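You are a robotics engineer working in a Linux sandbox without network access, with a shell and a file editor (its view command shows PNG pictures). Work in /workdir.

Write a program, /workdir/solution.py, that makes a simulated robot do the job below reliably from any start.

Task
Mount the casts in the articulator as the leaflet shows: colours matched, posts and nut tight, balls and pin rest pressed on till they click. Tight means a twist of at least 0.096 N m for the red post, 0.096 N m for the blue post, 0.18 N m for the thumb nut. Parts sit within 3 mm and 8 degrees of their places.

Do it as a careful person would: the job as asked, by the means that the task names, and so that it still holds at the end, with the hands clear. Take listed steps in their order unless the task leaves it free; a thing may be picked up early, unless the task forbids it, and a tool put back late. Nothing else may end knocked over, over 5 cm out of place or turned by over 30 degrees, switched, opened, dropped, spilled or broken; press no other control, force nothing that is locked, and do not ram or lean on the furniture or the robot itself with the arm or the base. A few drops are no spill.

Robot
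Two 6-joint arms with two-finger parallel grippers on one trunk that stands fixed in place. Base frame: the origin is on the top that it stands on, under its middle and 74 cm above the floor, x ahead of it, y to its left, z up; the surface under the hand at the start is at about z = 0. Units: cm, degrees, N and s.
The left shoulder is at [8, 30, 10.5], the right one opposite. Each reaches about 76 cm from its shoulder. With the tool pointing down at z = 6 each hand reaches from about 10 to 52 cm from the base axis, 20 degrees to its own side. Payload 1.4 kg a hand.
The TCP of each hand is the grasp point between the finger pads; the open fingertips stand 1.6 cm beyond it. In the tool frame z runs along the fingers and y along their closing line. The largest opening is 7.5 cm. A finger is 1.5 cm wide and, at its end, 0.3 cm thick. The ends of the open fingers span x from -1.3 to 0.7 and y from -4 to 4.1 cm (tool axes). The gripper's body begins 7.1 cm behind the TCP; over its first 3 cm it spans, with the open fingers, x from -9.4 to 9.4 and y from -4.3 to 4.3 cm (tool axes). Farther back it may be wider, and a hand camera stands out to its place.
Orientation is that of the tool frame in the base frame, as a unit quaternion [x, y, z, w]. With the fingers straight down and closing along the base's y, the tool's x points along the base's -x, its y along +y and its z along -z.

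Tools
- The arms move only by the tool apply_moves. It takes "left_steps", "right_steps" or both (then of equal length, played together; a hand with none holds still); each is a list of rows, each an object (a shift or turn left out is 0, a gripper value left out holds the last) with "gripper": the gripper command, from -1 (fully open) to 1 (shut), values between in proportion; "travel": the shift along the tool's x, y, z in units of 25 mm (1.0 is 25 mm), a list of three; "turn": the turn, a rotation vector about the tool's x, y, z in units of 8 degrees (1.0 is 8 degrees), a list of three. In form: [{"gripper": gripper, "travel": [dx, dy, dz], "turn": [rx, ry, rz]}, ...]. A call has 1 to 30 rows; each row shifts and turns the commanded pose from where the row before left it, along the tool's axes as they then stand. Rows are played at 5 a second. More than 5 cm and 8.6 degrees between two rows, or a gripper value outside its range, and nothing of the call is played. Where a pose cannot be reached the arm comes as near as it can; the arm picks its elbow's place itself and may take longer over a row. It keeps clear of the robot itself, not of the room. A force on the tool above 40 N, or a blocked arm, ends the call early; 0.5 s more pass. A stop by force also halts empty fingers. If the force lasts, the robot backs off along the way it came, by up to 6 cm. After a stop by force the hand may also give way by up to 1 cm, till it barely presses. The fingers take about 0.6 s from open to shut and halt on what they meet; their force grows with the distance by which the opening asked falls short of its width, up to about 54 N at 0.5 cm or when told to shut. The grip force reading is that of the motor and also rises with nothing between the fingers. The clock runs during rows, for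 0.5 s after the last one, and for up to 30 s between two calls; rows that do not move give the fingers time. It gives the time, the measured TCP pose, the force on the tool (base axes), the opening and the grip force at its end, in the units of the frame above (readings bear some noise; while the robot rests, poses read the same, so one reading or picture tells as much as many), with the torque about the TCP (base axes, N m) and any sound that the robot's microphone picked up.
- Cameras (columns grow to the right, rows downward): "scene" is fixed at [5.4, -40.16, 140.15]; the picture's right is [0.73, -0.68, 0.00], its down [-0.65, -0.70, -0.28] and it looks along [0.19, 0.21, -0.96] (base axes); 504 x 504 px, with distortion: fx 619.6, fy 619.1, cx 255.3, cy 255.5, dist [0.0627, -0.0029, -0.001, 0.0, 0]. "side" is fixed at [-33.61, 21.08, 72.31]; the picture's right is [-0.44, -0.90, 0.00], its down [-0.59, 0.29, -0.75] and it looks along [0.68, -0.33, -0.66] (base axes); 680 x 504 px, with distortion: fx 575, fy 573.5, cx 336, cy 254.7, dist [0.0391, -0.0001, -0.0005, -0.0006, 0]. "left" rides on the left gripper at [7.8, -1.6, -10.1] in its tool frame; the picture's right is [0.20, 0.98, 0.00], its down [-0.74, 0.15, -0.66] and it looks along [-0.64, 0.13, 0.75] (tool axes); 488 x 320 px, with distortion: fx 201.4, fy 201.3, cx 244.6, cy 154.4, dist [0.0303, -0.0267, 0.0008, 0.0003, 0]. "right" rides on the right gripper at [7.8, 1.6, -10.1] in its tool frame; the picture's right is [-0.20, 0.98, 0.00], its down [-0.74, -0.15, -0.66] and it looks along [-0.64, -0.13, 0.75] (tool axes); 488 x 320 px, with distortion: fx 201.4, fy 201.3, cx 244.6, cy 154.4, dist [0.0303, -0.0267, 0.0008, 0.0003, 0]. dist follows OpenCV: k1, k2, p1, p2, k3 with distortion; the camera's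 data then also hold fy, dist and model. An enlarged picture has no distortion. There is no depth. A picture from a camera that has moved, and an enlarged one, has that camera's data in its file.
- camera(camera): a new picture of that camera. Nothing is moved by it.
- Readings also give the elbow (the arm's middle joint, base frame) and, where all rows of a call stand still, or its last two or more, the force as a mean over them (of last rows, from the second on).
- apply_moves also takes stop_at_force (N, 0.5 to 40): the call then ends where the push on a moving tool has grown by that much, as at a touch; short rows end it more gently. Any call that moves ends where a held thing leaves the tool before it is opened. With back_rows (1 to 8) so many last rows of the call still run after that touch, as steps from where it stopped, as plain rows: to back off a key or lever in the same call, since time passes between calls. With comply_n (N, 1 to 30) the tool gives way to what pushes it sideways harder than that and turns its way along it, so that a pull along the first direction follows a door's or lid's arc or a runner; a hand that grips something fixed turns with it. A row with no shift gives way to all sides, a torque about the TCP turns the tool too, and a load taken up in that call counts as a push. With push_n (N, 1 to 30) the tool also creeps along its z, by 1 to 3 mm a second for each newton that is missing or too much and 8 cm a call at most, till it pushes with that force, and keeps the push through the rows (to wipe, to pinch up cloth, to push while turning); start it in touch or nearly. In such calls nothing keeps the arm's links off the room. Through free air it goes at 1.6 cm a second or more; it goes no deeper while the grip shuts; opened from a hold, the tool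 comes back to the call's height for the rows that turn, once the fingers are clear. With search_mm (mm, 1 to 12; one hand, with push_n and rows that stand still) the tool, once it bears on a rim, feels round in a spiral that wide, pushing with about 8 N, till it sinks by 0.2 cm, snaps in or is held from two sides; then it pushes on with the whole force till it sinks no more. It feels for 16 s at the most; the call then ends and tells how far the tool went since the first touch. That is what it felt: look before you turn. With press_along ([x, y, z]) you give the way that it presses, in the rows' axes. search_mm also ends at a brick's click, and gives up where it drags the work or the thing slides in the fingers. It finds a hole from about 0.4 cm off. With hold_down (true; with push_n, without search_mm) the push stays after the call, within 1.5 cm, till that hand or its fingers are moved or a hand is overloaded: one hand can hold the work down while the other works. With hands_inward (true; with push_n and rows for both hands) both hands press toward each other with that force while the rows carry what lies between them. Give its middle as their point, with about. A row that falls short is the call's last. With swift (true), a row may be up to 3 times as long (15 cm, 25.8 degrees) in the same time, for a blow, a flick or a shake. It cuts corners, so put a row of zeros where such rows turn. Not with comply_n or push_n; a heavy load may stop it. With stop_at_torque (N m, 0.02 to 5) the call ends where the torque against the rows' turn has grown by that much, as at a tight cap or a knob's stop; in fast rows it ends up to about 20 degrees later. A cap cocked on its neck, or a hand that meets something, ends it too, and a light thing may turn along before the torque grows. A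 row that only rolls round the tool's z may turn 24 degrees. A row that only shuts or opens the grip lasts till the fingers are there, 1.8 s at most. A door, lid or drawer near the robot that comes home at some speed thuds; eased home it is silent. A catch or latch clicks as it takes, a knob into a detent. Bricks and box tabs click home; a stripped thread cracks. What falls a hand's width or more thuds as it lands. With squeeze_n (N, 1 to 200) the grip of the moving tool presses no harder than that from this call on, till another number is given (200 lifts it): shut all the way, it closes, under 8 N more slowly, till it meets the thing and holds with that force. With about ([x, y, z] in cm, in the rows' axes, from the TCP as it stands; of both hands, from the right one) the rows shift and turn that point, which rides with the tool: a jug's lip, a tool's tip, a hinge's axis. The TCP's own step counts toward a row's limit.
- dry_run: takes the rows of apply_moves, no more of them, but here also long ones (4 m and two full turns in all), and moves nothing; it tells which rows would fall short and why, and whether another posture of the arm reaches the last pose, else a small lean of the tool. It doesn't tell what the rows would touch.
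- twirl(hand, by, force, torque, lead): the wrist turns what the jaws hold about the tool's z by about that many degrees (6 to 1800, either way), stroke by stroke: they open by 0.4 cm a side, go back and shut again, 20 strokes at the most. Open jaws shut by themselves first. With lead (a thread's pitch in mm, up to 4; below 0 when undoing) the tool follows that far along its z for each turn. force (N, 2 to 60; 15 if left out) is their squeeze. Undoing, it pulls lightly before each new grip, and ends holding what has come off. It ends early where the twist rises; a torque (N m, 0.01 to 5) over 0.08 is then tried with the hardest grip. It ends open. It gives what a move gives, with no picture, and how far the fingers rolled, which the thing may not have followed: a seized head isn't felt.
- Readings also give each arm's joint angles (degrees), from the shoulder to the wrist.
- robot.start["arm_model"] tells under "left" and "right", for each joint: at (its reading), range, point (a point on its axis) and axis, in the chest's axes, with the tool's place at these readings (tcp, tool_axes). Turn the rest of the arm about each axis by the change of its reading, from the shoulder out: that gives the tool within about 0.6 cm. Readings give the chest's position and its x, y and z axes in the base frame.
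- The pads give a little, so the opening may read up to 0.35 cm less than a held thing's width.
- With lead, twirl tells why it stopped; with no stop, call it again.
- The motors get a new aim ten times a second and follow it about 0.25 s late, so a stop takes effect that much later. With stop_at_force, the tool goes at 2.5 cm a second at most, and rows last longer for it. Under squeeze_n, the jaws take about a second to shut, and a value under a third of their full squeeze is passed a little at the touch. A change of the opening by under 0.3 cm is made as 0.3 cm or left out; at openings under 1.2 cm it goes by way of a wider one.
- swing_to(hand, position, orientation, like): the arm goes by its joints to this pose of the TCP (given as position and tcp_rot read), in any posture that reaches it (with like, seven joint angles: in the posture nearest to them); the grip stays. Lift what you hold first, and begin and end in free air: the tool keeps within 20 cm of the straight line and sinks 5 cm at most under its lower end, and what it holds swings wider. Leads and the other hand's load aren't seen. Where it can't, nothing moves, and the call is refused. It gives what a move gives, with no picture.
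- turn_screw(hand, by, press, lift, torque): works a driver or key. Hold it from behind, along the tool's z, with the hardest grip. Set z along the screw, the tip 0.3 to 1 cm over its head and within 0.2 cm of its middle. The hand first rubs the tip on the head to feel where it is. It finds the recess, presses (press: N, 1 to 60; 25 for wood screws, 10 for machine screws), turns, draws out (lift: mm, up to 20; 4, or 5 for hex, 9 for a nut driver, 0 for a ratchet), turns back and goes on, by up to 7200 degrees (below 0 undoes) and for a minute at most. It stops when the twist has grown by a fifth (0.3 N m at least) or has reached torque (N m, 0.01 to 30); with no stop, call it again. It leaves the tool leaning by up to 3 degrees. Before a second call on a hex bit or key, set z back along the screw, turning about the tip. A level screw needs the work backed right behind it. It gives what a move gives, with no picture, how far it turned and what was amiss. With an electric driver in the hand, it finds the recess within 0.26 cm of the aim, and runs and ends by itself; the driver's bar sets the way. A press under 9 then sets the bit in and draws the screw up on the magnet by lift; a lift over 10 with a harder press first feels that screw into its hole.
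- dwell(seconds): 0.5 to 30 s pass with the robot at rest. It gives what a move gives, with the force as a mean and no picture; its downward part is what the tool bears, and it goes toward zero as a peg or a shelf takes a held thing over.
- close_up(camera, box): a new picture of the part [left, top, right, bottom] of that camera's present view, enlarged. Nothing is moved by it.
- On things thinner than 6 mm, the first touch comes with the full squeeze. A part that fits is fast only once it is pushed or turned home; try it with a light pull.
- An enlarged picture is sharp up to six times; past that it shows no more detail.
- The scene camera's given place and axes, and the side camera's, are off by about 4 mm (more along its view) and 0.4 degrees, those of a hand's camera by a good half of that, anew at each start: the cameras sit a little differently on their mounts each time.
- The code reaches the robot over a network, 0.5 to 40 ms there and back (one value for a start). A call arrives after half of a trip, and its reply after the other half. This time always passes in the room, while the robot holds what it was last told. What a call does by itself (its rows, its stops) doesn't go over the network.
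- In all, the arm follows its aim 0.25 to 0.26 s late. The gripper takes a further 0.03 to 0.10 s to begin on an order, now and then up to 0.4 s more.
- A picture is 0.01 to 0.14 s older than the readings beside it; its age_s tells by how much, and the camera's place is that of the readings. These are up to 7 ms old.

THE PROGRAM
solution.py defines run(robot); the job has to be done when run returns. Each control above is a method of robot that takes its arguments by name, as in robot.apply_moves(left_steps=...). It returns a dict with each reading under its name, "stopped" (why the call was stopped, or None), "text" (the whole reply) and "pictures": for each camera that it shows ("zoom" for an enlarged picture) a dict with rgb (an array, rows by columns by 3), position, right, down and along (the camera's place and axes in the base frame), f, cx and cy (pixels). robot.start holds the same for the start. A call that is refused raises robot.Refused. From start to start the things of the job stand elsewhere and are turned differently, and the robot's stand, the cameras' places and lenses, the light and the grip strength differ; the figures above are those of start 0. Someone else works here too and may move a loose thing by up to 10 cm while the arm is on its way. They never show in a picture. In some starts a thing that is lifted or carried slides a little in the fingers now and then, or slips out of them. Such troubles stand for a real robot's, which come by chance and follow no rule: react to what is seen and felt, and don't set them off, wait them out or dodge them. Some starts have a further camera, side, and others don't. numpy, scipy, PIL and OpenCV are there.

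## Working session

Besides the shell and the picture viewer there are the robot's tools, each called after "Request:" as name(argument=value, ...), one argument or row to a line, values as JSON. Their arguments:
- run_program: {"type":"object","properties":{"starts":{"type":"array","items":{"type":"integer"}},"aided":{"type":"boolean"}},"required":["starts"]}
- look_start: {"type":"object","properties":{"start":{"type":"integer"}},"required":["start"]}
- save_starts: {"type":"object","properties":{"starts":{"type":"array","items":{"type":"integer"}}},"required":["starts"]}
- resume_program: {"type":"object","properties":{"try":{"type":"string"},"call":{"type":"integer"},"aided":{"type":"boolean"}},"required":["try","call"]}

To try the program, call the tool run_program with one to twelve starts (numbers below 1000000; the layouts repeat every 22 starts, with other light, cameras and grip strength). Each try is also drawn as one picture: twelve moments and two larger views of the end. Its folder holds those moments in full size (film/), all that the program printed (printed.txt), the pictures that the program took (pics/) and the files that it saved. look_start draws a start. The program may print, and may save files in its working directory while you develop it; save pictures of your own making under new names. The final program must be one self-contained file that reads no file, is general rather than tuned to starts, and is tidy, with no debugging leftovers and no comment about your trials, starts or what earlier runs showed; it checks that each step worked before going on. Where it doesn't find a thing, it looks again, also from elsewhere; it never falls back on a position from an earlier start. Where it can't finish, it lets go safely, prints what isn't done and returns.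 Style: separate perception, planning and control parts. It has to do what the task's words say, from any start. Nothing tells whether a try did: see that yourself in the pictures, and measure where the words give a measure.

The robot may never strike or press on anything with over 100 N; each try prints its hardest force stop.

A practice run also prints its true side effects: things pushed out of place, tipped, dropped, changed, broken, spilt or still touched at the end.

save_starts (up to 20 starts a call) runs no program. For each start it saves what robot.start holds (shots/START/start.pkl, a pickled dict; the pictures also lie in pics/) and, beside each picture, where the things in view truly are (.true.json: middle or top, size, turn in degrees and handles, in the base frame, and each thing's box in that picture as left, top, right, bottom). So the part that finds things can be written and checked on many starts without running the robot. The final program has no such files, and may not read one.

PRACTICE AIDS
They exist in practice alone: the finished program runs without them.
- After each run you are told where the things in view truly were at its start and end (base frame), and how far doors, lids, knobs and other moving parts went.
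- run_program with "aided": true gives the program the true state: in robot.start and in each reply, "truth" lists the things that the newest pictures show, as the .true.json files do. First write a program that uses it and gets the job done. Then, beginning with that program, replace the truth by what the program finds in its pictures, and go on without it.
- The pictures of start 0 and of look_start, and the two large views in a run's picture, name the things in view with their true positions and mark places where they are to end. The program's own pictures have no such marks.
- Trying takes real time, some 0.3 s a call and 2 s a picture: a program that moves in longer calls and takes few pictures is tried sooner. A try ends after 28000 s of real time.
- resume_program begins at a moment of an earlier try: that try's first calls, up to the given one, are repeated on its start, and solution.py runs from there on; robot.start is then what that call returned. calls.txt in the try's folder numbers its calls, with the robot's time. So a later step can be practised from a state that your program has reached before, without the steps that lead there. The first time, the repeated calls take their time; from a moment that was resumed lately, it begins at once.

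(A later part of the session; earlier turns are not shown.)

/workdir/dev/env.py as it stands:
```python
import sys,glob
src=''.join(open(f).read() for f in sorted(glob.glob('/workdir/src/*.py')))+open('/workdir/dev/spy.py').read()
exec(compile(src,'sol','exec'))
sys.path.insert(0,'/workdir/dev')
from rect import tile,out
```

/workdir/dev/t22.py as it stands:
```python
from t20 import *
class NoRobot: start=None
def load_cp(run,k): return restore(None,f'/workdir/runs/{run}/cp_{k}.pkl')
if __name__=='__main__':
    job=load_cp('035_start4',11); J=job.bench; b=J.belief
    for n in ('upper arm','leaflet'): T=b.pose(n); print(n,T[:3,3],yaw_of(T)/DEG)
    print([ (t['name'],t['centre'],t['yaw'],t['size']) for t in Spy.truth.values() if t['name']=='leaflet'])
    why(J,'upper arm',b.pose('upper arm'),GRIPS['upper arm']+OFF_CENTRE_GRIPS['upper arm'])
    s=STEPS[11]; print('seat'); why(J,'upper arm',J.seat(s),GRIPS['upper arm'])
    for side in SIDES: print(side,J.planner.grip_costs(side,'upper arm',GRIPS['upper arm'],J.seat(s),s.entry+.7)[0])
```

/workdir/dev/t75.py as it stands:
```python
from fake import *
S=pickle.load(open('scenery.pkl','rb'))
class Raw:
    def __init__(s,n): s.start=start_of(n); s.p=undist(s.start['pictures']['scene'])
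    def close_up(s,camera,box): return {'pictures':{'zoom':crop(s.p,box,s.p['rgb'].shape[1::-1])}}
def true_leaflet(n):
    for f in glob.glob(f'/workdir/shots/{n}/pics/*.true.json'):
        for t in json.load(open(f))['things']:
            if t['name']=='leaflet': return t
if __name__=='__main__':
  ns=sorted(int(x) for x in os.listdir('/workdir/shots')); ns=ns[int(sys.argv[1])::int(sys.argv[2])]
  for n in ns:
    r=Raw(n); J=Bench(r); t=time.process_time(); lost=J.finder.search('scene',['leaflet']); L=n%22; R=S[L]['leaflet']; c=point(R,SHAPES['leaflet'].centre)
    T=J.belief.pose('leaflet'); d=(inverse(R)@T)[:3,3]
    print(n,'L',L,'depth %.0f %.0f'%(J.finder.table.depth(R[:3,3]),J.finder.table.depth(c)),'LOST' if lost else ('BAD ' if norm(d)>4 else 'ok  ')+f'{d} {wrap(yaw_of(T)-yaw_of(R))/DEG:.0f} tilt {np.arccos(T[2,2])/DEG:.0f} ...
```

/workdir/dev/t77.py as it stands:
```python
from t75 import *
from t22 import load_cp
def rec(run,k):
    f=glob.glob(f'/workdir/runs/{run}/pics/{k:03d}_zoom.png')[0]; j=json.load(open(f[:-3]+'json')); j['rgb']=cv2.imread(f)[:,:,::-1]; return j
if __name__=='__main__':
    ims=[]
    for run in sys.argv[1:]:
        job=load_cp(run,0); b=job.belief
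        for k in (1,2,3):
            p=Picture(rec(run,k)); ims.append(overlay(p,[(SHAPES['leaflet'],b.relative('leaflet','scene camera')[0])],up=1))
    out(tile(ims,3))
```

```bash
cd /workdir; cat src/b_things.py; grep -n "def \|^class " src/f_planner.py src/e_room.py src/c_belief.py; cat dev/tr.py
```

```text
def key_block(z, colour):
    return prism(mirrored((0.85, -0.9), (1.35, 0.9)), z, z + 0.6, colour, top=0.12)


def base_shape():
    plates = [prism(outline, 0.3, 1.5, "grey", 0.1, 0.1)
              for outline in (rectangle(-7.4, 7.4, 4.1, 7.5, 0.8), rectangle(-3.2, 3.2, -8.8, 4.4, 1.2))]
    studs = [prism(circle(0.3, x, 5.8), 1.5, 2.7, "grey", 0.08) for x in (-5.5, 5.5)]
    discs = [Mark(circle(1.3, x, 5.8), 1.5, colour) for x, colour in ((-5.5, "red"), (5.5, "blue"))]
    return Shape(plates + studs + [key_block(1.5, "grey"), prism(circle(0.5, 0, -6.8), 1.5, 2.2, "grey", 0.12)], discs)


def post_shape(colour):
    return Shape([prism(circle(0.9), 0, 6.75, colour), prism(circle(0.44), 6.75, 8.8, "grey", 0.12)])


def ball_shape(colour):
    return Shape([prism(circle(0.89), 0.03, 1.3, colour)], [Mark(circle(0.57), 0.03, colour, -1)], (1.88 * Z, 0.7))


def plate_shape(colour, top):
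    return Shape([prism(circle(2.8), 0, 0.97, colour), top], [Mark(mirrored((0, -2.52), (0.42, -1.79)), 1.0, "white")])


def upper_arm_shape():
    sockets = [prism(rectangle(x, x + 2.57, 4.5, 7.07, 0.25), 0, 1.58, "black") for x in (-6.8, 4.23)]
    bars = [prism(rectangle(-1.19, 1.19, -5.77, 4.6), 0.36, 1.18, "grey"),
            prism(rectangle(-4.23, 4.23, 4.6, 6.96), 0.36, 1.18, "grey")]
    holes = [Mark(circle(0.35), 1.18, "black"), Mark(circle(0.34, 0, -6.8), 1.58, "black")]
    return Shape(sockets + bars + [prism(circle(1.08, 0, -6.8), 0, 1.58, "grey")], holes)


CAST = mirrored((1.27, -2.8), (2.64, -1.19), (3.33, 1.77), (2.635, 2.79))
TEETH = mirrored((0.8, -2.0), (2.0, -1.2), (2.7, 0.2), (3.05, 1.7), (2.8, 2.2))
BITE = mirrored((0, -2.74), (1.45, -2.37), (2.7, -1.14), (3.3, 1.05), (3.04, 1.55), (0, 2.35))
SHAPES = {
    "base": base_shape(),
    "board": Shape([prism(rectangle(-7.5, 7.5, -2.4, 2.4), 0, 0.8, "white"), prism(circle(1.1, 5.2), 0.8, 4.2, "white")],
                   [Mark(circle(0.46, 5.2), 4.2, "grey")]),
    "red post": post_shape("red"),
    "blue post": post_shape("blue"),
    "beam": Shape([prism(rectangle(-6.82, 6.82, -1.1, 1.1, 0.52), 0, 0.95, "grey")],
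                  [Mark(circle(0.51, x), 0.97, "black") for x in (-5.5, 5.5)]),
    "red ball": ball_shape("red"),
    "blue ball": ball_shape("blue"),
    "green plate": plate_shape("green", key_block(0.99, "green")),
    "pin rest": Shape([prism(circle(1.5), 0, 1.12, "white")], [Mark(circle(0.5), 1.2, "grey")]),
    "lower cast": Shape([prism(inset(CAST, 0.08), 0, 1.2, "white"), prism(CAST, 1.2, 2.28, "yellow"),
                         prism(TEETH, 2.27, 3.75, "yellow", drawn=False)]),
    "wax bite": Shape([prism(BITE, 0, 0.97, "pink")], [Mark(inset(BITE, 0.24), 0.97, "pink")]),
    "upper cast": Shape([prism(TEETH, -0.05, 1.31, "slate", drawn=False), prism(CAST, 1.3, 2.6, "slate"),
                         prism(inset(CAST, 0.03), 2.6, 3.68, "white"), key_block(3.69, "white")]),
    "orange plate": plate_shape("orange", prism(circle(0.29), 0.97, 3.0, "grey", 0.08)),
    "upper arm": upper_arm_shape(),
    "incisal pin": Shape([prism(circle(0.3), 0, 10.0, "grey"), prism(circle(0.71), 10.0, 11.58, "grey")]),
    "thumb nut": Shape([prism(circle(1.38), 0.55, 1.56, "black"), prism(circle(0.8), 0, 0.55, "black", drawn=False)],
                       [Mark(circle(0.42), 1.62, "black")]),
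    "leaflet": Shape([prism(rectangle(-21, 21, 0, 30.3), -0.4, 0, "grey")]),
    "wax box": Shape([prism(rectangle(-9, 9, -4.5, 4.5), 0, 4, "red")], [Mark(rectangle(-9, 9, -4.5, -0.6), 4, "white")]),
    "putty tub": Shape([prism(circle(4.5), 0, 1.3, "white"), prism(circle(4.5), 1.3, 5.8, "blue", 0.4),
                        prism(circle(4.1), 5.8, 7.5, "blue")]),
}
SCENERY = ("leaflet", "wax box", "putty tub")
IN_BOARD = {"red post": pose((-5.2, 0, 0.8)), "blue post": pose((0, 0, 0.8)), "incisal pin": pose((5.2, 0, 1.2))}
ROUND_PARTS = {"red post", "blue post", "red ball", "blue ball", "pin rest", "incisal pin", "thumb nut", "putty tub"}


def lies(T):
    return abs(T[2, 2]) < 0.45


def lying_pose(name, x, y, yaw, nod=0):
    """A round part on its side, with its middle over (x, y) and its top towards yaw, dipped by nod degrees."""
    shape = SHAPES[name]
    T = pose((x, y, 0), rot(yaw * Z) @ rot((nod + (87.6 if name == "incisal pin" else 90)) * DEG * Y)) @ pose(-shape.centre)
    return shifted(T, -carry(T, shape.corners)[:, 2].min() * Z)


def stances(name):
    """The ways in which a thing may rest on the table, with its middle over the origin."""
    upright = pose(rotation=rot(60 * DEG * X * (name == "leaflet")))
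    upright = shifted(upright, -point(upright, SHAPES[name].centre) * (1, 1, 0))
    lying = lying_pose(name, 0, 0, 0)
    return [lying] if name == "incisal pin" else [lying, upright] if "post" in name or "ball" in name else [upright]


def fingertips(opening):
    """The ends of the fingers, as their hand's camera sees them."""
    def solid(side, *rings, drawn=True):
        return Solid(np.array([level(rectangle(back, front, *sorted(side * (opening / 2 + np.array(across)))), z)
                               for z, back, front, across in rings]), "black", drawn)

    tip = (-1.0, -2.46, 0.67, (0, 0.63)), (0.14, -1.7, 0.52, (0, 0.39)), (1.46, -0.5, 0.57, (0, 0.26))
    root = [(z, -3.5, 0.7, (-0.1, 1.2)) for z in (-3.0, -0.9)]
    return Shape([solid(side, *rings, drawn=rings is tip) for side in (1, -1) for rings in (tip, root)])


def hand_shape(opening, margin=0.2):
    """The fingers and the hand's body, a little enlarged: they hide what is behind them."""
    def finger(side):
        rings = [level(rectangle(left - margin, 0.55 + margin,
                                 *sorted((side * (opening / 2 - margin / 2), side * (opening / 2 + thick + margin)))), z)
                 for z, left, thick in ((-4.7, -9.4, 2.4), (1.6 + margin, -1.0, 0.3))]
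        return Solid(np.array(rings), "black", drawn=False)

    return Shape([finger(1), finger(-1), prism(rectangle(-9.4, 1, -6.5, 6.5), -8, -4.5, "black")])
src/f_planner.py:11:class Grip:
src/f_planner.py:24:    def opening(self):
src/f_planner.py:27:    def on(self, T):
src/f_planner.py:34:def grips_at(centre, heights, width, yaws=(0,), tilts=range(-50, 51, 10), cost=0.0):
src/f_planner.py:49:def side_grips(heights, width):
src/f_planner.py:63:def end_grips(length):
src/f_planner.py:69:def tip_presses(centre, radius):
src/f_planner.py:79:def both_ways(*yaws):
src/f_planner.py:83:def cast_grips(heights):
src/f_planner.py:87:def outline_grips(outline, heights):
src/f_planner.py:130:def alike(name, T):
src/f_planner.py:141:def all_grips(name, T):
src/f_planner.py:149:def solid_box(solid, margin):
src/f_planner.py:158:def box_balls(centre, halves, rounding):
src/f_planner.py:179:class Leg:
src/f_planner.py:188:class Planner:
src/f_planner.py:191:    def __init__(self, belief, finder):
src/f_planner.py:200:    def somehow(self, *plans):
src/f_planner.py:209:    def overhang(self, side, joints):
src/f_planner.py:214:    def keeps_in(self, side, joints):
src/f_planner.py:217:    def parked(self, side):
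src/f_planner.py:220:    def held(self, side):
src/f_planner.py:223:    def load(self, side):
src/f_planner.py:228:    def room(self, side, moved=None, parked=False):
src/f_planner.py:242:    def clearance(self, side, room, joints, opening, load=None, table=0.0):
src/f_planner.py:248:    def route(self, side, goal, opening):
src/f_planner.py:254:        def draw(random):
src/f_planner.py:259:        def anywhere(joints):
src/f_planner.py:262:        def over_table(joints):
src/f_planner.py:272:    def eased(self, side, T):
src/f_planner.py:279:    def over(self, side, T, heights, opening):
src/f_planner.py:288:    def tool_costs(self, side, tools, openings, room, lift):
src/f_planner.py:310:    def grip_costs(self, side, name, grips, T, lift, among=None):
src/f_planner.py:322:    def viewpoint(self, side, target, roll, distance=10):
src/f_planner.py:333:    def aside(self, side, joints, opening):
src/f_planner.py:342:    def approach(self, name, grips):
src/f_planner.py:351:    def change_cost(self, side):
src/f_planner.py:354:    def sweep(self, name, T, grips):
src/f_planner.py:370:    def handy_rests(self, name, T, sides, near):
src/f_planner.py:386:    def transfer(self, name, T, goal, lift, drop):
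src/f_planner.py:392:        def leg(side, take, give, to):
src/f_planner.py:400:        def cost(plan):
src/f_planner.py:418:    def put_away(self, side, name, grip, fall=0.0):
src/f_planner.py:428:    def bring_nearer(self, name, T, goal, lift, drop):
src/f_planner.py:438:    def room_for_posts(self):
src/f_planner.py:442:        def room_at(B):
src/f_planner.py:457:    def next_leg(self, step, seat):
src/f_planner.py:462:def spread_out(spots, apart, count):
src/f_planner.py:471:def resting_poses(name, T):
src/e_room.py:1:def _finger_balls():
src/e_room.py:17:def hand_balls(opening, camera_side):
src/e_room.py:28:def link_balls(chain):
src/e_room.py:34:    def row(a, b, count, radius):
src/e_room.py:43:def placed_balls(T, balls):
src/e_room.py:48:def arm_balls(hand, side, joints, opening, load=None):
src/e_room.py:57:class Room:
src/e_room.py:60:    def __init__(self, boxes):
src/e_room.py:65:    def clearance(self, balls, table=0.0, most=5.0):
src/e_room.py:84:class Guard:
src/e_room.py:91:    def __init__(self, chain, side):
src/e_room.py:101:    def note_halt(self, joints, opening):
src/e_room.py:107:    def clearance(self, joints, opening):
src/e_room.py:122:def joint_way(a, b, step=1.5):
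src/e_room.py:127:def find_route(start, goal, clearance, draw, margin):
src/e_room.py:132:    def free(a, b):
src/e_room.py:143:    def grow(tree, aim, longest):
src/e_room.py:154:    def branch(tree):
src/c_belief.py:8:def spread(shift, turn):
src/c_belief.py:13:def reading_pose(reading, side):
src/c_belief.py:17:def read_joints(chain, reading, side):
src/c_belief.py:23:class HandError:
src/c_belief.py:34:    def __init__(self, chain, at, joints):
src/c_belief.py:40:    def footing(self):
src/c_belief.py:43:    def joint_errors(self, joints):
src/c_belief.py:47:    def true_pose(self, joints):
src/c_belief.py:50:    def joints_for(self, T):
src/c_belief.py:57:    def pose(self):
src/c_belief.py:60:    def slope(self):
src/c_belief.py:70:class Frame:
src/c_belief.py:77:class Belief:
src/c_belief.py:80:    def __init__(self):
src/c_belief.py:84:    def _grow(self, count):
src/c_belief.py:88:    def _reset(self, at, covariance):
src/c_belief.py:92:    def add_hand(self, side, chain, reading):
src/c_belief.py:96:    def put(self, name, parent, T, covariance):
src/c_belief.py:102:    def lose(self, name):
src/c_belief.py:106:    def known(self, names):
src/c_belief.py:109:    def loosen(self, name, covariance):
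src/c_belief.py:113:    def _fade(self, at, kept, covariance):
src/c_belief.py:118:    def fade(self, name, kept, covariance):
src/c_belief.py:124:    def _loosen_level(self, name, covariance):
src/c_belief.py:128:    def stir(self, name, shift, turn):
src/c_belief.py:132:    def sag(self, name, depth):
src/c_belief.py:136:    def shake(self, side, turn):
src/c_belief.py:141:    def hang(self, name, parent):
src/c_belief.py:149:    def follow(self, side, reading):
src/c_belief.py:160:    def root(self, name):
src/c_belief.py:164:    def pose(self, name):
src/c_belief.py:169:    def _slope(self, name):
src/c_belief.py:179:    def relative(self, name, other):
src/c_belief.py:184:    def expect(self, names, other):
src/c_belief.py:189:    def surprise(self, name, other, T, information, gradient):
src/c_belief.py:195:    def absorb(self, findings):
src/c_belief.py:215:    def insist(self, name, other, T, shift, turn):
import traceback
DEPTH=[0]
def brief(v):
    if isinstance(v,(Arm,)): return v.side
    if isinstance(v,Step): return v.name
    if isinstance(v,Grip): return 'grip(tilt %.0f%s)'%(np.arccos(-v.pose[2,2].clip(-1,1))/DEG*np.sign(v.pose[2,0]+1e-9),' skew %.0f'%(v.skew/DEG) if v.skew else '')
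    if isinstance(v,Leg): return f'leg({v.side} {brief(v.grip)} {v.goal[:3,3]} c{v.cost:.1f} {"last" if v.last else "relay"})'
    if isinstance(v,(float,np.floating)): return '%.2f'%v
    if isinstance(v,(list,tuple)): return '['+', '.join(map(brief,v))+']'
    if isinstance(v,(str,int,bool,Trouble)) or v is None: return str(v)
    return '.'
def traced(cls,name,after=None,quiet=False):
    f=getattr(cls,name)
    def g(self,*a,**k):
        if not quiet: log('|'*DEPTH[0]+name,*map(brief,a))
        DEPTH[0]+=1
        try: r=f(self,*a,**k)
        except Trouble as e:
            if not hasattr(e,'told'): e.told=1; log('|'*DEPTH[0]+'TROUBLE in',name,':',e,'@',[x.name for x in traceback.extract_tb(e.__traceback__) if x.name!='g'])
            raise
        finally: DEPTH[0]-=1
        if after:
            try: after(self,r,*a,**k)
            except KeyError: pass
        return r
    setattr(cls,name,g)
def seat_err(J,name):
    t=Spy.truth[name]; B=truth_pose('base'); B[2,3]=0; s=[s for s in STEPS if s.name==name][0]
    c=point(inverse(B),t['centre']); T=J.belief.relative(name,'base')[0]
    log(f"   = {name}: true xy {c[:2]-s.seat[:2]-SHAPES[name].centre[:2]} z {t['foot_top_z']} yaw {wrap((t['yaw']-Spy.truth['base']['yaw'])*DEG)/DEG:.0f} tilt {t['tilt']} | belief {T[:3,3]-s.seat} yaw {yaw_of(T)/DEG:.1f} tilt {np.arccos(min(1,T[2,2]))/DEG:.1f}")
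def _glide(arm,r,T,*a,**k):
    if k.get('learn')==False: log('   glide: miss',arm.pose[:3,3]-T[:3,3],'F',arm.force,*[(Spy.truth[n]['foot_top_z'][0],Spy.truth[n]['tilt']) for n in SHAPES if n in Spy.truth and arm.belief.root(n)==arm.side])
traced(Arm,'glide',_glide,True)
traced(Arm,'fingers',lambda arm,r,*a,**k:log('   fingers',arm.opening,r[arm.side+'_gripper_force'],k),True)
traced(Planner,'next_leg',lambda s,r,*a:log('   plan',brief(r),s.parking[0]/DEG),True); traced(Planner,'sweep',lambda s,r,*a:log('   sweep',brief(r)),True)
traced(Bench,'place',lambda J,r,step:step.name=='thumb nut' and log('PLACED nut'),True)
traced(Bench,'calibrate',lambda J,r,arm:log('   cal',arm.hand.values[:3],arm.hand.values[3:11]/DEG,'mount',J.belief.frames[arm.side+' camera'].pose[:3,3]))
traced(Bench,'reach_for',lambda J,r,arm,name,grip,lift:errs(J,name),True)
traced(Bench,'take',lambda J,r,arm,step,grip:log('   in hand',step_of(J.belief.frames[step.name].pose@grip.pose)/U6))
traced(Bench,'line_up',lambda J,r,arm,name,onto,goal,h:seat_err(J,name),True)
traced(Bench,'lower',lambda J,r,arm,step,goal:seat_err(J,step.name))
traced(Bench,'set_down',lambda J,r,arm,name,T:errs(J,name)); traced(Bench,'leave',lambda J,r,name,leg:errs(J,name),True)
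traced(Finder,'check_dip',lambda s,r,cam,n:log('   dip %.0f'%(np.arccos(s.belief.pose(n)[2,2])/DEG),Spy.truth.get(n,{}).get('tilt')),True)
traced(Bench,'push_on',lambda J,r,arm,step,g,aside:log('   sank to %.2f'%J.height(step.name,g),r,aside,*([Spy.truth[step.name]['foot_top_z'][0],Spy.truth[step.name]['tilt']] if step.name in Spy.truth else [])),True)
traced(Bench,'astray',lambda J,r,step:log('   astray %.2f %.2f %.1f'%(r[0],r[1],r[2]/DEG)),True)
def _tyaw(): return '%.0f'%(wrap((Spy.truth['upper cast']['yaw']-Spy.truth['base']['yaw'])*DEG)/DEG)
traced(Screwing,'stroke',lambda S,r,a,b,sq=200,push=0:log(f'   stroke {(b-a)/DEG:.0f} sq {sq} push {push} Tz {r:.3f} togo {S.to_go/TURN:.2f}',Spy.truth.get(S.name,{}).get('foot_top_z'),*([_tyaw()] if S.name=='thumb nut' else [])),True)
traced(StackScrewing,'stack_yaw',lambda S,r:log('   stack yaw %.1f true'%(r/DEG),_tyaw()),True)
traced(StackScrewing,'off_centre',lambda S,r:[log('   off centre',S.belief.pose('base')[:3,:3].T@r)]+[seat_err(S.bench,n) for n in ('upper arm','orange plate')],True)
traced(Bench,'press',lambda J,r,step:seat_err(J,step.name)); traced(Arm,'bear_down',lambda arm,r,T,at,f:log('   bear',f,point(arm.pose,at)-point(T,at),arm.force),True); traced(Screwing,'run',lambda S,r:seat_err(S.bench,S.name))
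traced(Bench,'slide_base',lambda J,r,leg:errs(J,'base')); traced(Bench,'find'); traced(Bench,'sight',None,True); traced(Bench,'check_seated',None,True)
traced(Finder,'search',lambda s,r,camera,names,*_:log('   search',camera,len(names),'lost',r),True)
traced(Finder,'gone',lambda s,r,names:r and log('   gone',r),True)
traced(Eyes,'see_fingers',lambda s,r,side:log('   fingers seen m%.2f'%r.match,s.belief.frames[side+' camera'].pose[:3,3]),True); traced(Bench,'inspect'); traced(Guard,'note_halt',lambda s,r,*a:log('   halts',[h[1] for h in s.halts]),True)
traced(Bench,'look_down_on',lambda J,r,spot,d:log('   look down on',spot,r),True); traced(Arm,'back_out'); traced(Job,'recover'); traced(Job,'attempt',None,True)
def look_at(J,tag):
    p=J.eyes.picture('scene',carry(J.belief.pose('base'),np.array([[-8,-9,0],[8,9,14],[8,-9,0],[-8,9,14.]])),1); cv2.imwrite(f'scene_{tag}.png',p.rgb[:,:,::-1].astype(np.uint8))
def _done(job,r,step):
    checkpoint(job,STEPS.index(step)+1); log('DONE',step.name,'cpu %.0f'%time.process_time(),time.strftime('%H:%M')); seat_err(job.bench,step.name)
traced(Job,'do',_done); traced(Job,'survey',lambda job,r:checkpoint(job,0))
def _sur(b,r,name,*a):
    if r>SURPRISING: log('     surprise',name,'%.0f'%r)
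traced(Belief,'surprise',_sur,True)
_run=run
def run(robot):
    try: _run(Spy(robot)); log('END')
    except Exception: log('CRASH',traceback.format_exc()); raise
def go_on(robot,path,upto=99):
    job=restore(Spy(robot),path)
    try:
        for step in STEPS[len(job.done):upto]: job.do(step)
    except Trouble as e: log('STOPPED',e)
    except Exception: log('CRASH',traceback.format_exc()); raise
    job.withdraw(); log('END')
```

```bash
cd /workdir; sed -n 175,477p src/f_planner.py; sed -n 55,175p src/e_room.py
```

```text
SIGHT_LINE = np.linspace((7.8, 0, -10, 0), (3.8, 0, -2.5, 0), 6)


@dataclass
class Leg:
    """One carry: the hand, its grip, the pose to put the part in, and whether that is its seat."""
    side: str
    grip: Grip
    goal: np.ndarray
    cost: float
    last: bool = False


class Planner:
    """Finds postures, routes and grips that keep clear of everything that is known."""

    def __init__(self, belief, finder):
        self.belief, self.finder, self.working = belief, finder, None
        self.passed = np.vstack([arm_balls(hand, side, np.array([hand.joints, PARKINGS[0]]), FULL_OPENING).reshape(-1, 4)
                                 for side, hand in belief.hands.items()])
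        self.guards = {side: Guard(hand.chain, side) for side, hand in belief.hands.items()}
        self.obstacles = [(MAST_POSE @ pose(45 * Z), (2.6, 2.6, 45), 2.6), (pose(), (5.3, 5.3, 5), 5.3), (pose(), (4.3, 4.3, 11), 4.3)]
        self.caution, self.parking = CAUTIONS[0], PARKINGS[0]
        self.restless, self.random = 0.0, np.random.default_rng(0)

    def somehow(self, *plans):
        """What one of these ways of planning finds, as cautiously and with the idle arm as little aside as will do."""
        for self.caution, plan, self.parking in itertools.product(CAUTIONS, plans, PARKINGS):
            found = plan()
            if found is not None:
                return found
        self.caution, self.parking = CAUTIONS[0], PARKINGS[0]
        return None

    def overhang(self, side, joints):
        """How far an arm sticks out beyond the table and where it has been; there is no telling what stands there."""
        known = Area(np.vstack([self.finder.table.corners, self.passed[:, :3]]))
        return -known.depth(arm_balls(self.belief.hands[side], side, joints, FULL_OPENING)).min(-1)

    def keeps_in(self, side, joints):
        return self.overhang(side, joints) < 2

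    def parked(self, side):
        return self.parking if self.keeps_in(side, self.parking) else PARKINGS[0]

    def held(self, side):
        return [n for n in SHAPES if self.belief.root(n) == side]

    def load(self, side):
        """Balls that fill what a hand holds, in tool axes."""
        loads = [placed_balls(self.belief.frames[n].pose, BALLS[n]) for n in self.held(side)]
        return np.vstack(loads) if loads else None

    def room(self, side, moved=None, parked=False):
        """What one arm has to keep clear of, now or once the other is parked; moved gives other poses for some things."""
        poses = {n: self.belief.pose(n) for n in self.belief.known(SHAPES) if self.belief.root(n) is None}
        poses.update(moved or {})
        boxes = [(T @ pose(centre), halves, rounding) for n, T in poses.items() if T is not None
                 for centre, halves, rounding in BOXES[n]]
        for other, hand in self.belief.hands.items():
            boxes += [(T @ pose(hand.chain.foot), (3.7, 10.1, 6.7), 0.1) for T in (np.eye(4), hand.footing)]
            if other != side:
                boxes.append((pose(hand.chain.foot + (0, 0, 7)), (5.5, 5.5, 8), 5.5))
                balls = arm_balls(hand, other, self.parked(other) if parked else hand.joints, FULL_OPENING)
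                boxes += [(pose(b[:3]), (b[3] + 4,) * 3, b[3] + 4) for b in balls[balls[:, 3] > 0.75][::2]]
        return Room(boxes + self.obstacles)

    def clearance(self, side, room, joints, opening, load=None, table=0.0):
        balls = arm_balls(self.belief.hands[side], side, joints, opening, load)
        balls[..., :LINK_BALLS, 3] += 0.4 + self.caution
        guard = self.guards[side].clearance(joints, opening) - self.caution
        return np.minimum(room.clearance(balls, table), guard)

    def route(self, side, goal, opening):
        """Postures that lead the arm, with what it holds, to the posture goal."""
        hand, room, load = self.belief.hands[side], self.room(side), self.load(side)
        if self.clearance(side, room, goal[None], opening, load)[0] < -0.5:
            raise Trouble(f"something is in the {side} arm's way")

        def draw(random):
            for reach in (0.15, 0.3, 0.5, 0.9, 1.3):
                low, high = np.minimum(hand.joints, goal) - reach, np.maximum(hand.joints, goal) + reach
                yield from hand.chain.within(random.uniform(low, high, (60, 6)), 3 * DEG)

        def anywhere(joints):
            return self.clearance(side, room, joints, opening, load)

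        def over_table(joints):
            return np.minimum(anywhere(joints), 2.5 + allowed - self.overhang(side, joints))

        allowed = max(self.overhang(side, np.array([hand.joints, goal])).max() + 0.5, 2)
        for clearance, margin in itertools.product((over_table, anywhere), (2.5, 1.2)):
            route = find_route(hand.joints, goal, clearance, draw, margin)
            if route is not None:
                return np.array(route)
        raise Trouble(f"the {side} arm finds no free way")

    def eased(self, side, T):
        """The posture for a pose, with the tool leaning outward as far as the wrist needs it."""
        hand = self.belief.hands[side]
        axis = unit(np.cross(T[:3, 3] - hand.chain.foot, Z))
        joints, slack = hand.joints_for(np.array([turned(T, rot(a * DEG * axis), T[:3, 3]) for a in range(0, 50, 3)]))
        return joints[np.argmax(slack > 2 * DEG)] if slack.max() > 2 * DEG else None

    def over(self, side, T, heights, opening):
        """The posture at the first of these heights over a pose that the arm reaches freely, or else at the last."""
        room, load = self.room(side), self.load(side)
        for height in heights:
            joints = self.eased(side, shifted(T, height * Z))
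            if joints is not None and self.clearance(side, room, joints[None], opening, load)[0] > 0:
                break
        return joints

    def tool_costs(self, side, tools, openings, room, lift):
        """How bad each pose of the tool is for a hand that comes to it from above; inf where it won't do."""
        hand = self.belief.hands[side]
        costs = np.full(len(tools), np.inf)
        use = np.flatnonzero(tools[:, 2, 2] < -0.2)
        if not len(use):
            return costs
        ways = [hand.joints_for(shifted(tools[use], height * Z)) for height in (0, lift)]
        slack = np.min([s for _, s in ways], 0)
        for opening in np.unique(openings[use][slack > 1.5 * DEG]):
            pick = np.flatnonzero((slack > 1.5 * DEG) & (openings[use] == opening))
            low, high = (q[pick] for q, _ in ways)
            free = self.clearance(side, room, low, opening, table=0.45)
            for share in (0.5, 1):
                still = free > 0.15
                if still.any():
                    free[still] = np.minimum(free[still], self.clearance(side, room, (low + share * (high - low))[still], opening))
            hidden = 2 * (1.2 - room.clearance(placed_balls(tools[use[pick]], SIGHT_LINE), np.inf)).clip(0, 1.5)
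            risk = 0.5 / free.clip(0.1) + 6 * DEG / slack[pick] + 0.6 * self.overhang(side, low).clip(0)
            costs[use[pick]] = np.where(free > 0.15, risk + hidden, np.inf)
        return costs + np.arccos(-tools[:, 2, 2].clip(-1, 1)) / (40 * DEG)

    def grip_costs(self, side, name, grips, T, lift, among=None):
        """For each grip on a part at the pose T: how bad it is, and the best turn of it about the part."""
        turns = alike(name, T)
        among = np.arange(len(grips)) if among is None else np.flatnonzero(among)
        tools = T @ turns @ np.array([grips[k].pose for k in among])[:, None]
        openings = np.repeat([grips[k].opening for k in among], len(turns))
        costs = np.full((len(grips), len(turns)), np.inf)
        room = self.room(side, {name: T}, parked=True)
        costs[among] = self.tool_costs(side, tools.reshape(-1, 4, 4), openings, room, lift).reshape(len(among), -1)
        costs += self.restless * self.random.random(costs.shape[0])[:, None]
        return costs.min(1) + [g.cost / 2 for g in grips], turns[costs.argmin(1)]

    def viewpoint(self, side, target, roll, distance=10):
        """A free posture from which a hand's camera sees a point, with the tool rolled by that much."""
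        hand, room = self.belief.hands[side], self.room(side, parked=True)
        outward = np.arctan2(*(target - hand.chain.foot)[1::-1])
        for farther, lean in itertools.product((0, 4, 8, 14, 20), (10, 20, 30, 0, 40, 50, -10)):
            R = rot(outward * Z) @ rot(-lean * DEG * Y) @ DOWN @ rot(roll * DEG * Z)
            joints, slack = hand.joints_for(pose(target - R @ (4.9 - 0.29 * (distance + farther), 0, distance + farther), R))
            if slack > 3 * DEG and self.clearance(side, room, joints[None], FULL_OPENING)[0] > 4 and self.keeps_in(side, joints):
                return joints
        return None

    def aside(self, side, joints, opening):
        """A free posture like this one, but with the camera swung round the tool for a second view."""
        hand = self.belief.hands[side]
        rolls = np.outer(np.array([55, 45, 35]) * DEG, [1, -1]).ravel() * np.sign(hand.joints[5] - joints[5] + 1e-6)
        postures = joints + np.outer(rolls, np.eye(6)[5])
        free = self.clearance(side, self.room(side), postures, opening, self.load(side))
        fine = (free > 1.2) & (hand.chain.slack(postures) > 1.5 * DEG)
        return postures[fine.argmax()] if fine.any() else None

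    def approach(self, name, grips):
        """The hand and the grip that come best to just over a part, or None."""
        raised = [replace(g, pose=shifted(g.pose, 0.6 * Z)) for g in grips]
        ways = {side: self.grip_costs(side, name, raised, self.belief.pose(name), 0.5) for side in SIDES}
        side = min(SIDES, key=lambda s: ways[s][0].min() + self.change_cost(s))
        costs, turns = ways[side]
        k = costs.argmin()
        return (side, replace(grips[k], pose=turns[k] @ grips[k].pose)) if np.isfinite(costs[k]) else None

    def change_cost(self, side):
        return 0.0 if side == self.working else 0.5

    def sweep(self, name, T, grips):
        """The hand, the grip and the angle of the longest clockwise stroke that turns a part at T."""
        yaws = -np.arange(0, 720, 6) * DEG
        turns = pose(rotation=rot(yaws[:, None] * Z))
        strokes = []
        for side, grip in itertools.product(SIDES, grips):
            room = self.room(side, {name: T}, parked=True)
            costs = self.tool_costs(side, T @ turns[:60] @ grip.pose, np.full(60, grip.opening), room, 0.6)
            fine = np.tile(costs < 6, 2)
            for first in np.flatnonzero(fine[:60] & ~np.roll(fine, 1)[:60]):
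                count = np.argmin(fine[first:])
                worth = min(count, 34) * (1 - 0.12 * (costs[(first + np.arange(count)) % 60].mean() + self.change_cost(side)))
                first, count = first + max(count - 34, 0) // 2, min(count, 34)
                strokes.append((worth, side, replace(grip, pose=turns[first] @ grip.pose), (count - 1) * 6 * DEG))
        return max(strokes, key=lambda s: s[0])[1:] if strokes else None

    def handy_rests(self, name, T, sides, near):
        """For each of a few places that these hands reach well: the free poses in which a part at T may be left there."""
        spots = grid_of([(8, -45), (52, 46)], 3.0)
        spots = spots[self.finder.table.depth(spots) > 5 + SHAPES[name].radius]
        rests = pose(level(spots, 0))[:, None] @ resting_poses(name, T)
        balls, free = placed_balls(rests.reshape(-1, 4, 4), BALLS[name]), np.inf
        awkward = 0.05 * norm(spots - near[:2]) + 0.5 * self.finder.unexplained(level(spots, 0))
        for side in sides:
            room, outward = self.room(side, {name: None}, True), spots - self.belief.hands[side].chain.foot[:2]
            free = np.minimum(free, room.clearance(balls, np.inf).reshape(len(spots), -1))
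            tools = pose(level(spots, 3), rot(np.arctan2(*outward.T[::-1])[:, None] * Z) @ rot(-10 * DEG * Y) @ DOWN)
            awkward += (np.abs(norm(outward) - 34) + self.tool_costs(side, tools, np.full(len(spots), 5.0), room, 3)) / len(sides)
        order = np.argsort(awkward - 2 * free.mean(1))
        order = order[np.isfinite(awkward[order]) & (free[order].max(1) > 2)]
        return [rests[k][free[k] > 2] for k in order[spread_out(spots[order], 7, 6)]]

    def transfer(self, name, T, goal, lift, drop):
        """The first leg of a part's way from T to its goal: straight there, or to a rest on the table for a new grip."""
        grips = GRIPS[name]
        takes = {side: self.grip_costs(side, name, grips, T, lift) for side in SIDES}
        gives = {side: self.grip_costs(side, name, grips, goal, drop) for side in SIDES}

        def leg(side, take, give, to):
            costs = take[0] + give[0]
            k = costs.argmin()
            grip = replace(grips[k], pose=take[1][k] @ grips[k].pose)
            return Leg(side, grip, to @ give[1][k] @ inverse(take[1][k]), costs[k], to is goal)

        plans = [[leg(side, takes[side], gives[side], goal)] for side in SIDES]

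        def cost(plan):
            return sum(one.cost for one in plan) + RELAY_COST * (len(plan) - 1) + self.change_cost(plan[0].side)

        for first, second in sorted(itertools.product(SIDES, SIDES), key=lambda p: takes[p[0]][0].min() + gives[p[1]][0].min()):
            floor = takes[first][0].min() + gives[second][0].min() + RELAY_COST + 2
            if min(map(cost, plans)) <= floor + 1:
                break
            for rests in self.handy_rests(name, T, {first, second}, goal[:3, 3]):
                if min(map(cost, plans)) <= floor + 1:
                    break
                for rest in rests:
                    put = self.grip_costs(first, name, grips, rest, 1.5, np.isfinite(takes[first][0]))
                    if np.isfinite(put[0].min()):
                        again = self.grip_costs(second, name, grips, rest, 1.5, np.isfinite(gives[second][0]))
                        plans.append([leg(first, takes[first], put, rest), leg(second, again, gives[second], goal)])
        best = min(plans, key=cost)
        return best[0] if np.isfinite(cost(best)) else None

    def put_away(self, side, name, grip, fall=0.0):
        """Legs that take a part in this grip to handy places on the table, or so little over it; the best first."""
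        T, room, legs = self.belief.pose(name), self.room(side, {name: None}, True), []
        for rest in itertools.chain(*self.handy_rests(name, T, [side], T[:3, 3])):
            rests = rest @ alike(name, np.eye(4))
            costs = self.tool_costs(side, shifted(rests @ grip.pose, fall * Z), np.full(len(rests), grip.opening), room, 1.5)
            costs[np.abs((rests @ grip.pose)[:, 2, 1]) > 0.14] = np.inf
            legs.append(Leg(side, grip, rests[costs.argmin()], costs.min()))
        return sorted((leg for leg in legs if np.isfinite(leg.cost)), key=lambda leg: leg.cost)

    def bring_nearer(self, name, T, goal, lift, drop):
        """A leg that takes a part, by whatever grip reaches it, to a place from where it can go on; or None."""
        grips, own = all_grips(name, T), {name: None if name in OUTLINE_GRIPS else T}
        tools, openings = np.array([g.on(T) for g in grips]), np.array([g.opening for g in grips])
        costs = np.array([self.tool_costs(side, tools, openings, self.room(side, own, True), lift) for side in SIDES])
        costs += [g.cost + self.restless * self.random.random() for g in grips]
        best = zip(*np.unravel_index(np.argsort(costs, None)[:min(np.isfinite(costs).sum(), 3)], costs.shape))
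        legs = (leg for hand, k in best for leg in self.put_away(SIDES[hand], name, grips[k])[:24:2])
        return next((leg for leg in legs if self.transfer(name, leg.goal, goal, 1.5, drop)), None)

    def room_for_posts(self):
        """Where a stud is too near an arm's foot to screw a post on: a leg that slides the base a little. Else None."""
        T, feet = self.belief.pose("base"), np.array([hand.chain.foot for hand in self.belief.hands.values()])

        def room_at(B):
            return norm(carry(B, np.array([step.seat for step in STEPS[:2]]))[:, None] - feet).min()

        if room_at(T) > 12.5:
            return None
        middle, room = point(T, SHAPES["base"].centre), self.room("left", {"base": None}, True)
        goals = [shifted(turned(T, rot(yaw * DEG * Z), middle), shift)
                 for shift in level(np.vstack([circle(3.4)[::2], circle(2)[::5]]), 0) for yaw in range(-18, 19, 6)]
        for goal in sorted(goals, key=room_at, reverse=True)[:40]:
            if room.clearance(placed_balls(between(T, goal, (0.5, 1)), BALLS["base"]), np.inf).min() > 0.8:
                leg = self.somehow(lambda: self.transfer("base", T, goal, 1.5, 1.5))
                if leg and leg.last:
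                    return leg
        return None

    def next_leg(self, step, seat):
        task = step.name, self.belief.pose(step.name), seat, step.lift, step.entry + 0.7
        return self.somehow(lambda: self.transfer(*task), lambda: self.bring_nearer(*task))


def spread_out(spots, apart, count):
    """The numbers of the first few spots that lie this far apart."""
    out = []
    for k, spot in enumerate(spots):
        if len(out) < count and (norm(spots[out] - spot) >= apart).all():
            out.append(k)
    return out


def resting_poses(name, T):
    """The poses in which a part that is now at T may be left on the table, with its middle over the origin."""
    yaws = np.arange(0, 360, 45) * DEG
    count = 0 if name == "incisal pin" else 1 if name in ROUND_PARTS else 4 if name == "beam" else 8
    standing = [flat_pose(0, 0, yaw) for yaw in yaws[:count]]
    may_lie = name == "incisal pin" or "ball" in name or lies(T) and name in ROUND_PARTS
    return np.array(standing + [lying_pose(name, 0, 0, yaw) for yaw in yaws if may_lie])


class Room:
    """The table top and upright boxes with rounded corners that an arm has to keep clear of."""

    def __init__(self, boxes):
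        poses, self.halves, self.rounding = (np.array(column, np.float32) for column in zip(*boxes))
        self.frames, self.centres = inverse(poses).astype(np.float32), poses[:, :3, 3]
        self.sizes = norm(self.halves)

    def clearance(self, balls, table=0.0, most=5.0):
        """The least free space, up to most, around each set of balls (n x m x 4)."""
        centres, radii = balls[..., :3].astype(np.float32), balls[..., 3].astype(np.float32)
        least = np.minimum((centres[..., 2] - radii).min(-1) + table, most)
        low, high = (centres - radii[..., None]).min(1), (centres + radii[..., None]).max(1)
        away = norm(np.maximum(np.maximum(low[:, None] - self.centres, self.centres - high[:, None]), 0))
        for k, near in enumerate((away - self.sizes < most).T):
            if not near.any():
                continue
            over = np.abs(centres[near] @ self.frames[k, :3, :3].T + self.frames[k, :3, 3]) - self.halves[k]
            dx, dy = over[..., 0] + self.rounding[k], over[..., 1] + self.rounding[k]
            flat = np.hypot(np.maximum(dx, 0), np.maximum(dy, 0)) + np.minimum(np.maximum(dx, dy), 0)
            flat -= self.rounding[k]
            tall = over[..., 2]
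            distance = np.hypot(np.maximum(flat, 0), np.maximum(tall, 0)) + np.minimum(np.maximum(flat, tall), 0)
            least[near] = np.minimum(least[near], (distance - radii[near]).min(-1))
        return least


class Guard:
    """Tells how far postures stay from those in which the robot halts an arm near its own body, or it has touched."""
    FINGER = np.array([(0.1, 0, 0.6, 0.6), (0.1, 0.8, -2.9, 0.8), (-3.5, -0.5, -3.6, 2.2),
                       (-0.2, 1.6, -6.2, 1.2), (-4.4, 0.8, -6.8, 1.9), (-8, 1.2, -6.2, 1.5)])
    HAND = np.array([(8.6, 1.9, -11.3, 1.3), (7.1, 1.9, -10.3, 1.4), (-7.3, 1.8, -7.3, 2.2), (-7.3, -1.8, -7.3, 2.2),
                     (-4.6, 0, -9.5, 3.7), (-4.6, 0, -14.5, 3), (-4.6, 0, -17.5, 3)])

    def __init__(self, chain, side):
        self.chain, self.hand = chain, self.HAND * (1, 1 if side == "right" else -1, 1, 1)
        feet = [(pose(chain.foot * (1, side, 1)), (1.7, 8.8, 4.4), 0.1) for side in (1, -1)]
        self.fixed = Room(feet + [(pose(), (1.9, 1.9, 7.2), 1.9), (MAST_POSE @ pose(40 * Z), (0.1, 0.1, 40), 0.1)])
        _, shoulder, elbow, pitch, yaw, _ = chain.points
        self.shoulder = np.array([(*shoulder, 5.0), (*chain.foot[:2], shoulder[2], 4.8)])
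        self.upper = np.c_[shoulder + np.outer((0.15, 0.3, 0.45, 0.6), elbow - shoulder), (4.9, 3.9, 4.1, 3.0)]
        self.wrist = np.array([(*pitch, 4.3), (*yaw, 3.7)])
        self.halts, self.touches = [], []

    def note_halt(self, joints, opening):
        """Take in that the robot halted the arm in this posture."""
        free = self.clearance(joints[None], opening)[0]
        if free < 2:
            self.halts.append((joints, free + 0.3))

    def clearance(self, joints, opening):
        links = self.chain.links(joints)
        fingers = [(self.FINGER + (0, opening / 2, 0, 0)) * (1, side, 1, 1) for side in (1, -1)]
        hand = placed_balls(links[5] @ self.chain.tool, np.vstack([self.hand, *fingers]))
        arm = np.hstack([placed_balls(links[0], self.shoulder), placed_balls(links[1], self.upper)])[:, None]
        apart = norm(hand[:, :, None, :3] - arm[..., :3]) - hand[:, :, None, 3] - arm[..., 3]
        fixed = self.fixed.clearance(np.hstack([hand, placed_balls(links[3], self.wrist)]), np.inf, 8.0) - 2.5
        errors = [np.maximum(error - 0.12 * norm((joints - at) * JOINT_WEIGHTS), 0) for at, error in self.halts]
        touches = [norm((joints - at) * JOINT_WEIGHTS) - 3 for at in self.touches]
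        return np.min([np.minimum(apart.min((1, 2)), fixed) - sum(errors), *touches], 0)


JOINT_WEIGHTS = np.array([40.0, 40.0, 35.0, 25.0, 20.0, 14.0])


def joint_way(a, b, step=1.5):
    count = int(np.ceil(norm((b - a) * JOINT_WEIGHTS) / step)) + 1
    return np.linspace(a, b, max(count, 2))


def find_route(start, goal, clearance, draw, margin):
    """Postures that lead from start to goal and keep a margin, except close to their ends."""
    ends = np.array([start, goal])
    at_ends = np.minimum(clearance(ends) - 0.15, margin)

    def free(a, b):
        way = joint_way(a, b)
        away = norm((way[:, None] - ends) * JOINT_WEIGHTS)
        needed = np.minimum((at_ends + 0.1 * away).min(1), margin)
        return all((clearance(way[s]) >= needed[s]).all() for s in (np.s_[len(way) // 2 % 4::4], np.s_[:]))

    if free(start, goal):
        return [start, goal]
    random = np.random.default_rng(0)
    trees = [([start], [None]), ([goal], [None])]

    def grow(tree, aim, longest):
        nodes, parents = tree
        distances = norm((np.array(nodes) - aim) * JOINT_WEIGHTS)
        k = int(distances.argmin())
        new = nodes[k] + (aim - nodes[k]) * min(1, longest / (distances[k] + 1e-9))
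        if not free(nodes[k], new):
            return None
        nodes.append(new)
        parents.append(k)
        return new

    def branch(tree):
        k, out = len(tree[0]) - 1, []
        while k is not None:
            out.append(tree[0][k])
            k = tree[1][k]
        return out

    for turn, aim in enumerate(draw(random)):
        new = grow(trees[turn % 2], aim, random.uniform(6, 30))
        if new is not None and grow(trees[1 - turn % 2], new, np.inf) is not None:
            route = branch(trees[0])[::-1] + branch(trees[1])[1:]
            break
    else:
        return None
    for _ in range(2):
        dense = [route[0]] + [q for a, b in zip(route, route[1:]) for q in joint_way(a, b, 8)[1:]]
        route, k = [dense[0]], 0
        while k < len(dense) - 1:
            k = next((j for j in range(len(dense) - 1, k + 1, -1) if free(dense[k], dense[j])), k + 1)
            route.append(dense[k])
        route = route[::-1]
    return route
```

```bash
cd /workdir/dev; cat fake.py; cat t74.py; python3 t77.py 047_start184 047_start189
```

```text
from env import *
FAKES=[0,1,4,5,12,15,20]
def undist(p):
    K=np.array([[p['f'],0,p['cx']-.5],[0,p.get('fy',p['f']),p['cy']-.5],[0,0,1]]); K2=K.copy(); K2[1,1]=K2[0,0]
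    return dict(p,rgb=cv2.undistort(p['rgb'],K,np.array(p.get('dist',[0]*5),float),None,K2))
def crop(p,box,size):
    """emulated close_up of the pinhole picture p, whose f is `scale` times the lens's"""
    k=size[0]/(box[2]-box[0]); s=p.get('scale',1); q=k/s
    M=np.array([[q,0,(0.5*q-.5)-box[0]*k],[0,q,(0.5*q-.5)-box[1]*k]])
    src=p['rgb'] if q>.7 else cv2.GaussianBlur(p['rgb'],(0,0),.4/q)
    return dict(p,rgb=cv2.warpAffine(src,M,tuple(size),flags=cv2.INTER_LINEAR),f=p['f']*q,cx=p['cx']*q-box[0]*k,cy=p['cy']*q-box[1]*k)
class Fake:
    def __init__(s,n):
        d=os.path.dirname(sorted(glob.glob(f'/workdir/runs/*_start{n}/data.pkl'))[-1]); s.D=D=pickle.load(open(d+'/data.pkl','rb')); s.start=D['start']; s.n=n; s.shots=0
        o=D['over']; cache=d+'/even.npy'
        if os.path.exists(cache):
            D.pop('tiles'); s.views={'scene':dict(o,rgb=np.load(cache),f=o['f']*6,cx=o['cx']*6,cy=o['cy']*6,scale=6)}; return
        big=np.zeros((3024,3024,3),np.uint8); f=o['f']*6; cx,cy=o['cx']*6,o['cy']*6
        for t in D.pop('tiles').values():
            k=f/t['f']; M=np.array([[k,0,cx-.5-k*(t['cx']-.5)],[0,k,cy-.5-k*(t['cy']-.5)]])
            assert np.allclose(t['along'],o['along'],atol=2e-3)
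            x0,y0=max(int(M[0,2])-6,0),max(int(M[1,2])-6,0); M[:,2]-=(x0,y0); v=big[y0:y0+530,x0:x0+530]
            w=cv2.warpAffine(t['rgb'],M,v.shape[1::-1],borderMode=cv2.BORDER_REPLICATE); m=cv2.warpAffine(np.ones((504,504),np.uint8),M,v.shape[1::-1],flags=cv2.INTER_NEAREST)>0
            ref=cv2.warpAffine(o['rgb'],np.array([[6,0,2.5-x0],[0,6,2.5-y0]],float),v.shape[1::-1],borderMode=cv2.BORDER_REPLICATE)
            g=np.median((ref[m].astype(np.float32)+2)/(w[m]+2.),0); w=(w*g).clip(0,255).astype(np.uint8)
            m|=v.sum(2)==0; v[m]=w[m]
        m=big.sum(2)==0; big[m]=cv2.resize(o['rgb'],(3024,3024))[m]
        s.views={'scene':dict(o,rgb=big,f=f,cx=cx,cy=cy,scale=6)}; np.save(cache,big)
    def close_up(s,camera,box):
        s.shots+=1
        if camera=='scene' and box[2]-box[0]>503: return {'pictures':{'zoom':s.D['over']}}
        return {'pictures':{'zoom':crop(s.views[camera],box,s.start['pictures'][camera]['rgb'].shape[1::-1])}}
    def bench(s,reading=None):
        J=Bench(s); r=reading or s.D['parked']
        for k in SIDES: J.belief.follow(k,r)
        Spy.truth={}
        for f in glob.glob(f'/workdir/shots/{s.n}/pics/*.true.json'):
            for t in json.load(open(f))['things']: Spy.truth.setdefault(SHORT.get(t['name'],t['name']),t)
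        Spy.truth.update(s.D['truth']); return J
from t22 import *
import glob
S=pickle.load(open('scenery.pkl','rb'))
for L in range(22):
    T=S[L].get('leaflet'); print(L,None if T is None else (T[:3,3].round(1),round(yaw_of(T)/DEG),round(np.arccos(T[2,2])/DEG)),{n:S[L][n][:2,3].round() for n in('wax box','putty tub') if n in S[L]})
for run in sorted(glob.glob('/workdir/runs/04[057]_*')):
    ks=sorted(int(f.split('_')[-1][:-4]) for f in glob.glob(run+'/cp_*.pkl')); L=int(run.split('start')[-1])%22; out=[]
    if not ks: continue
    for k in (ks[0],ks[-1]):
        try: job=load_cp(run.split('/')[-1],k)
        except Exception as e: out.append('?'); continue
        b=job.belief
        for n in SCENERY:
            if not b.known([n]): out.append(n+' lost')
            elif n in S[L] and norm(point(b.pose(n),SHAPES[n].centre)-point(S[L][n],SHAPES[n].centre))>2.5: out.append(f'{n} at {point(b.pose(n),SHAPES[n].centre)}')
        t=Spy.truth.get('leaflet')
        if t and 'leaflet' in S[L]: out.append('true d%.1f'%norm(np.array(t['centre'][:2])-point(S[L]['leaflet'],SHAPES['leaflet'].centre)[:2]))
        out.append('|')
    print(run[-12:],L,*out)
```

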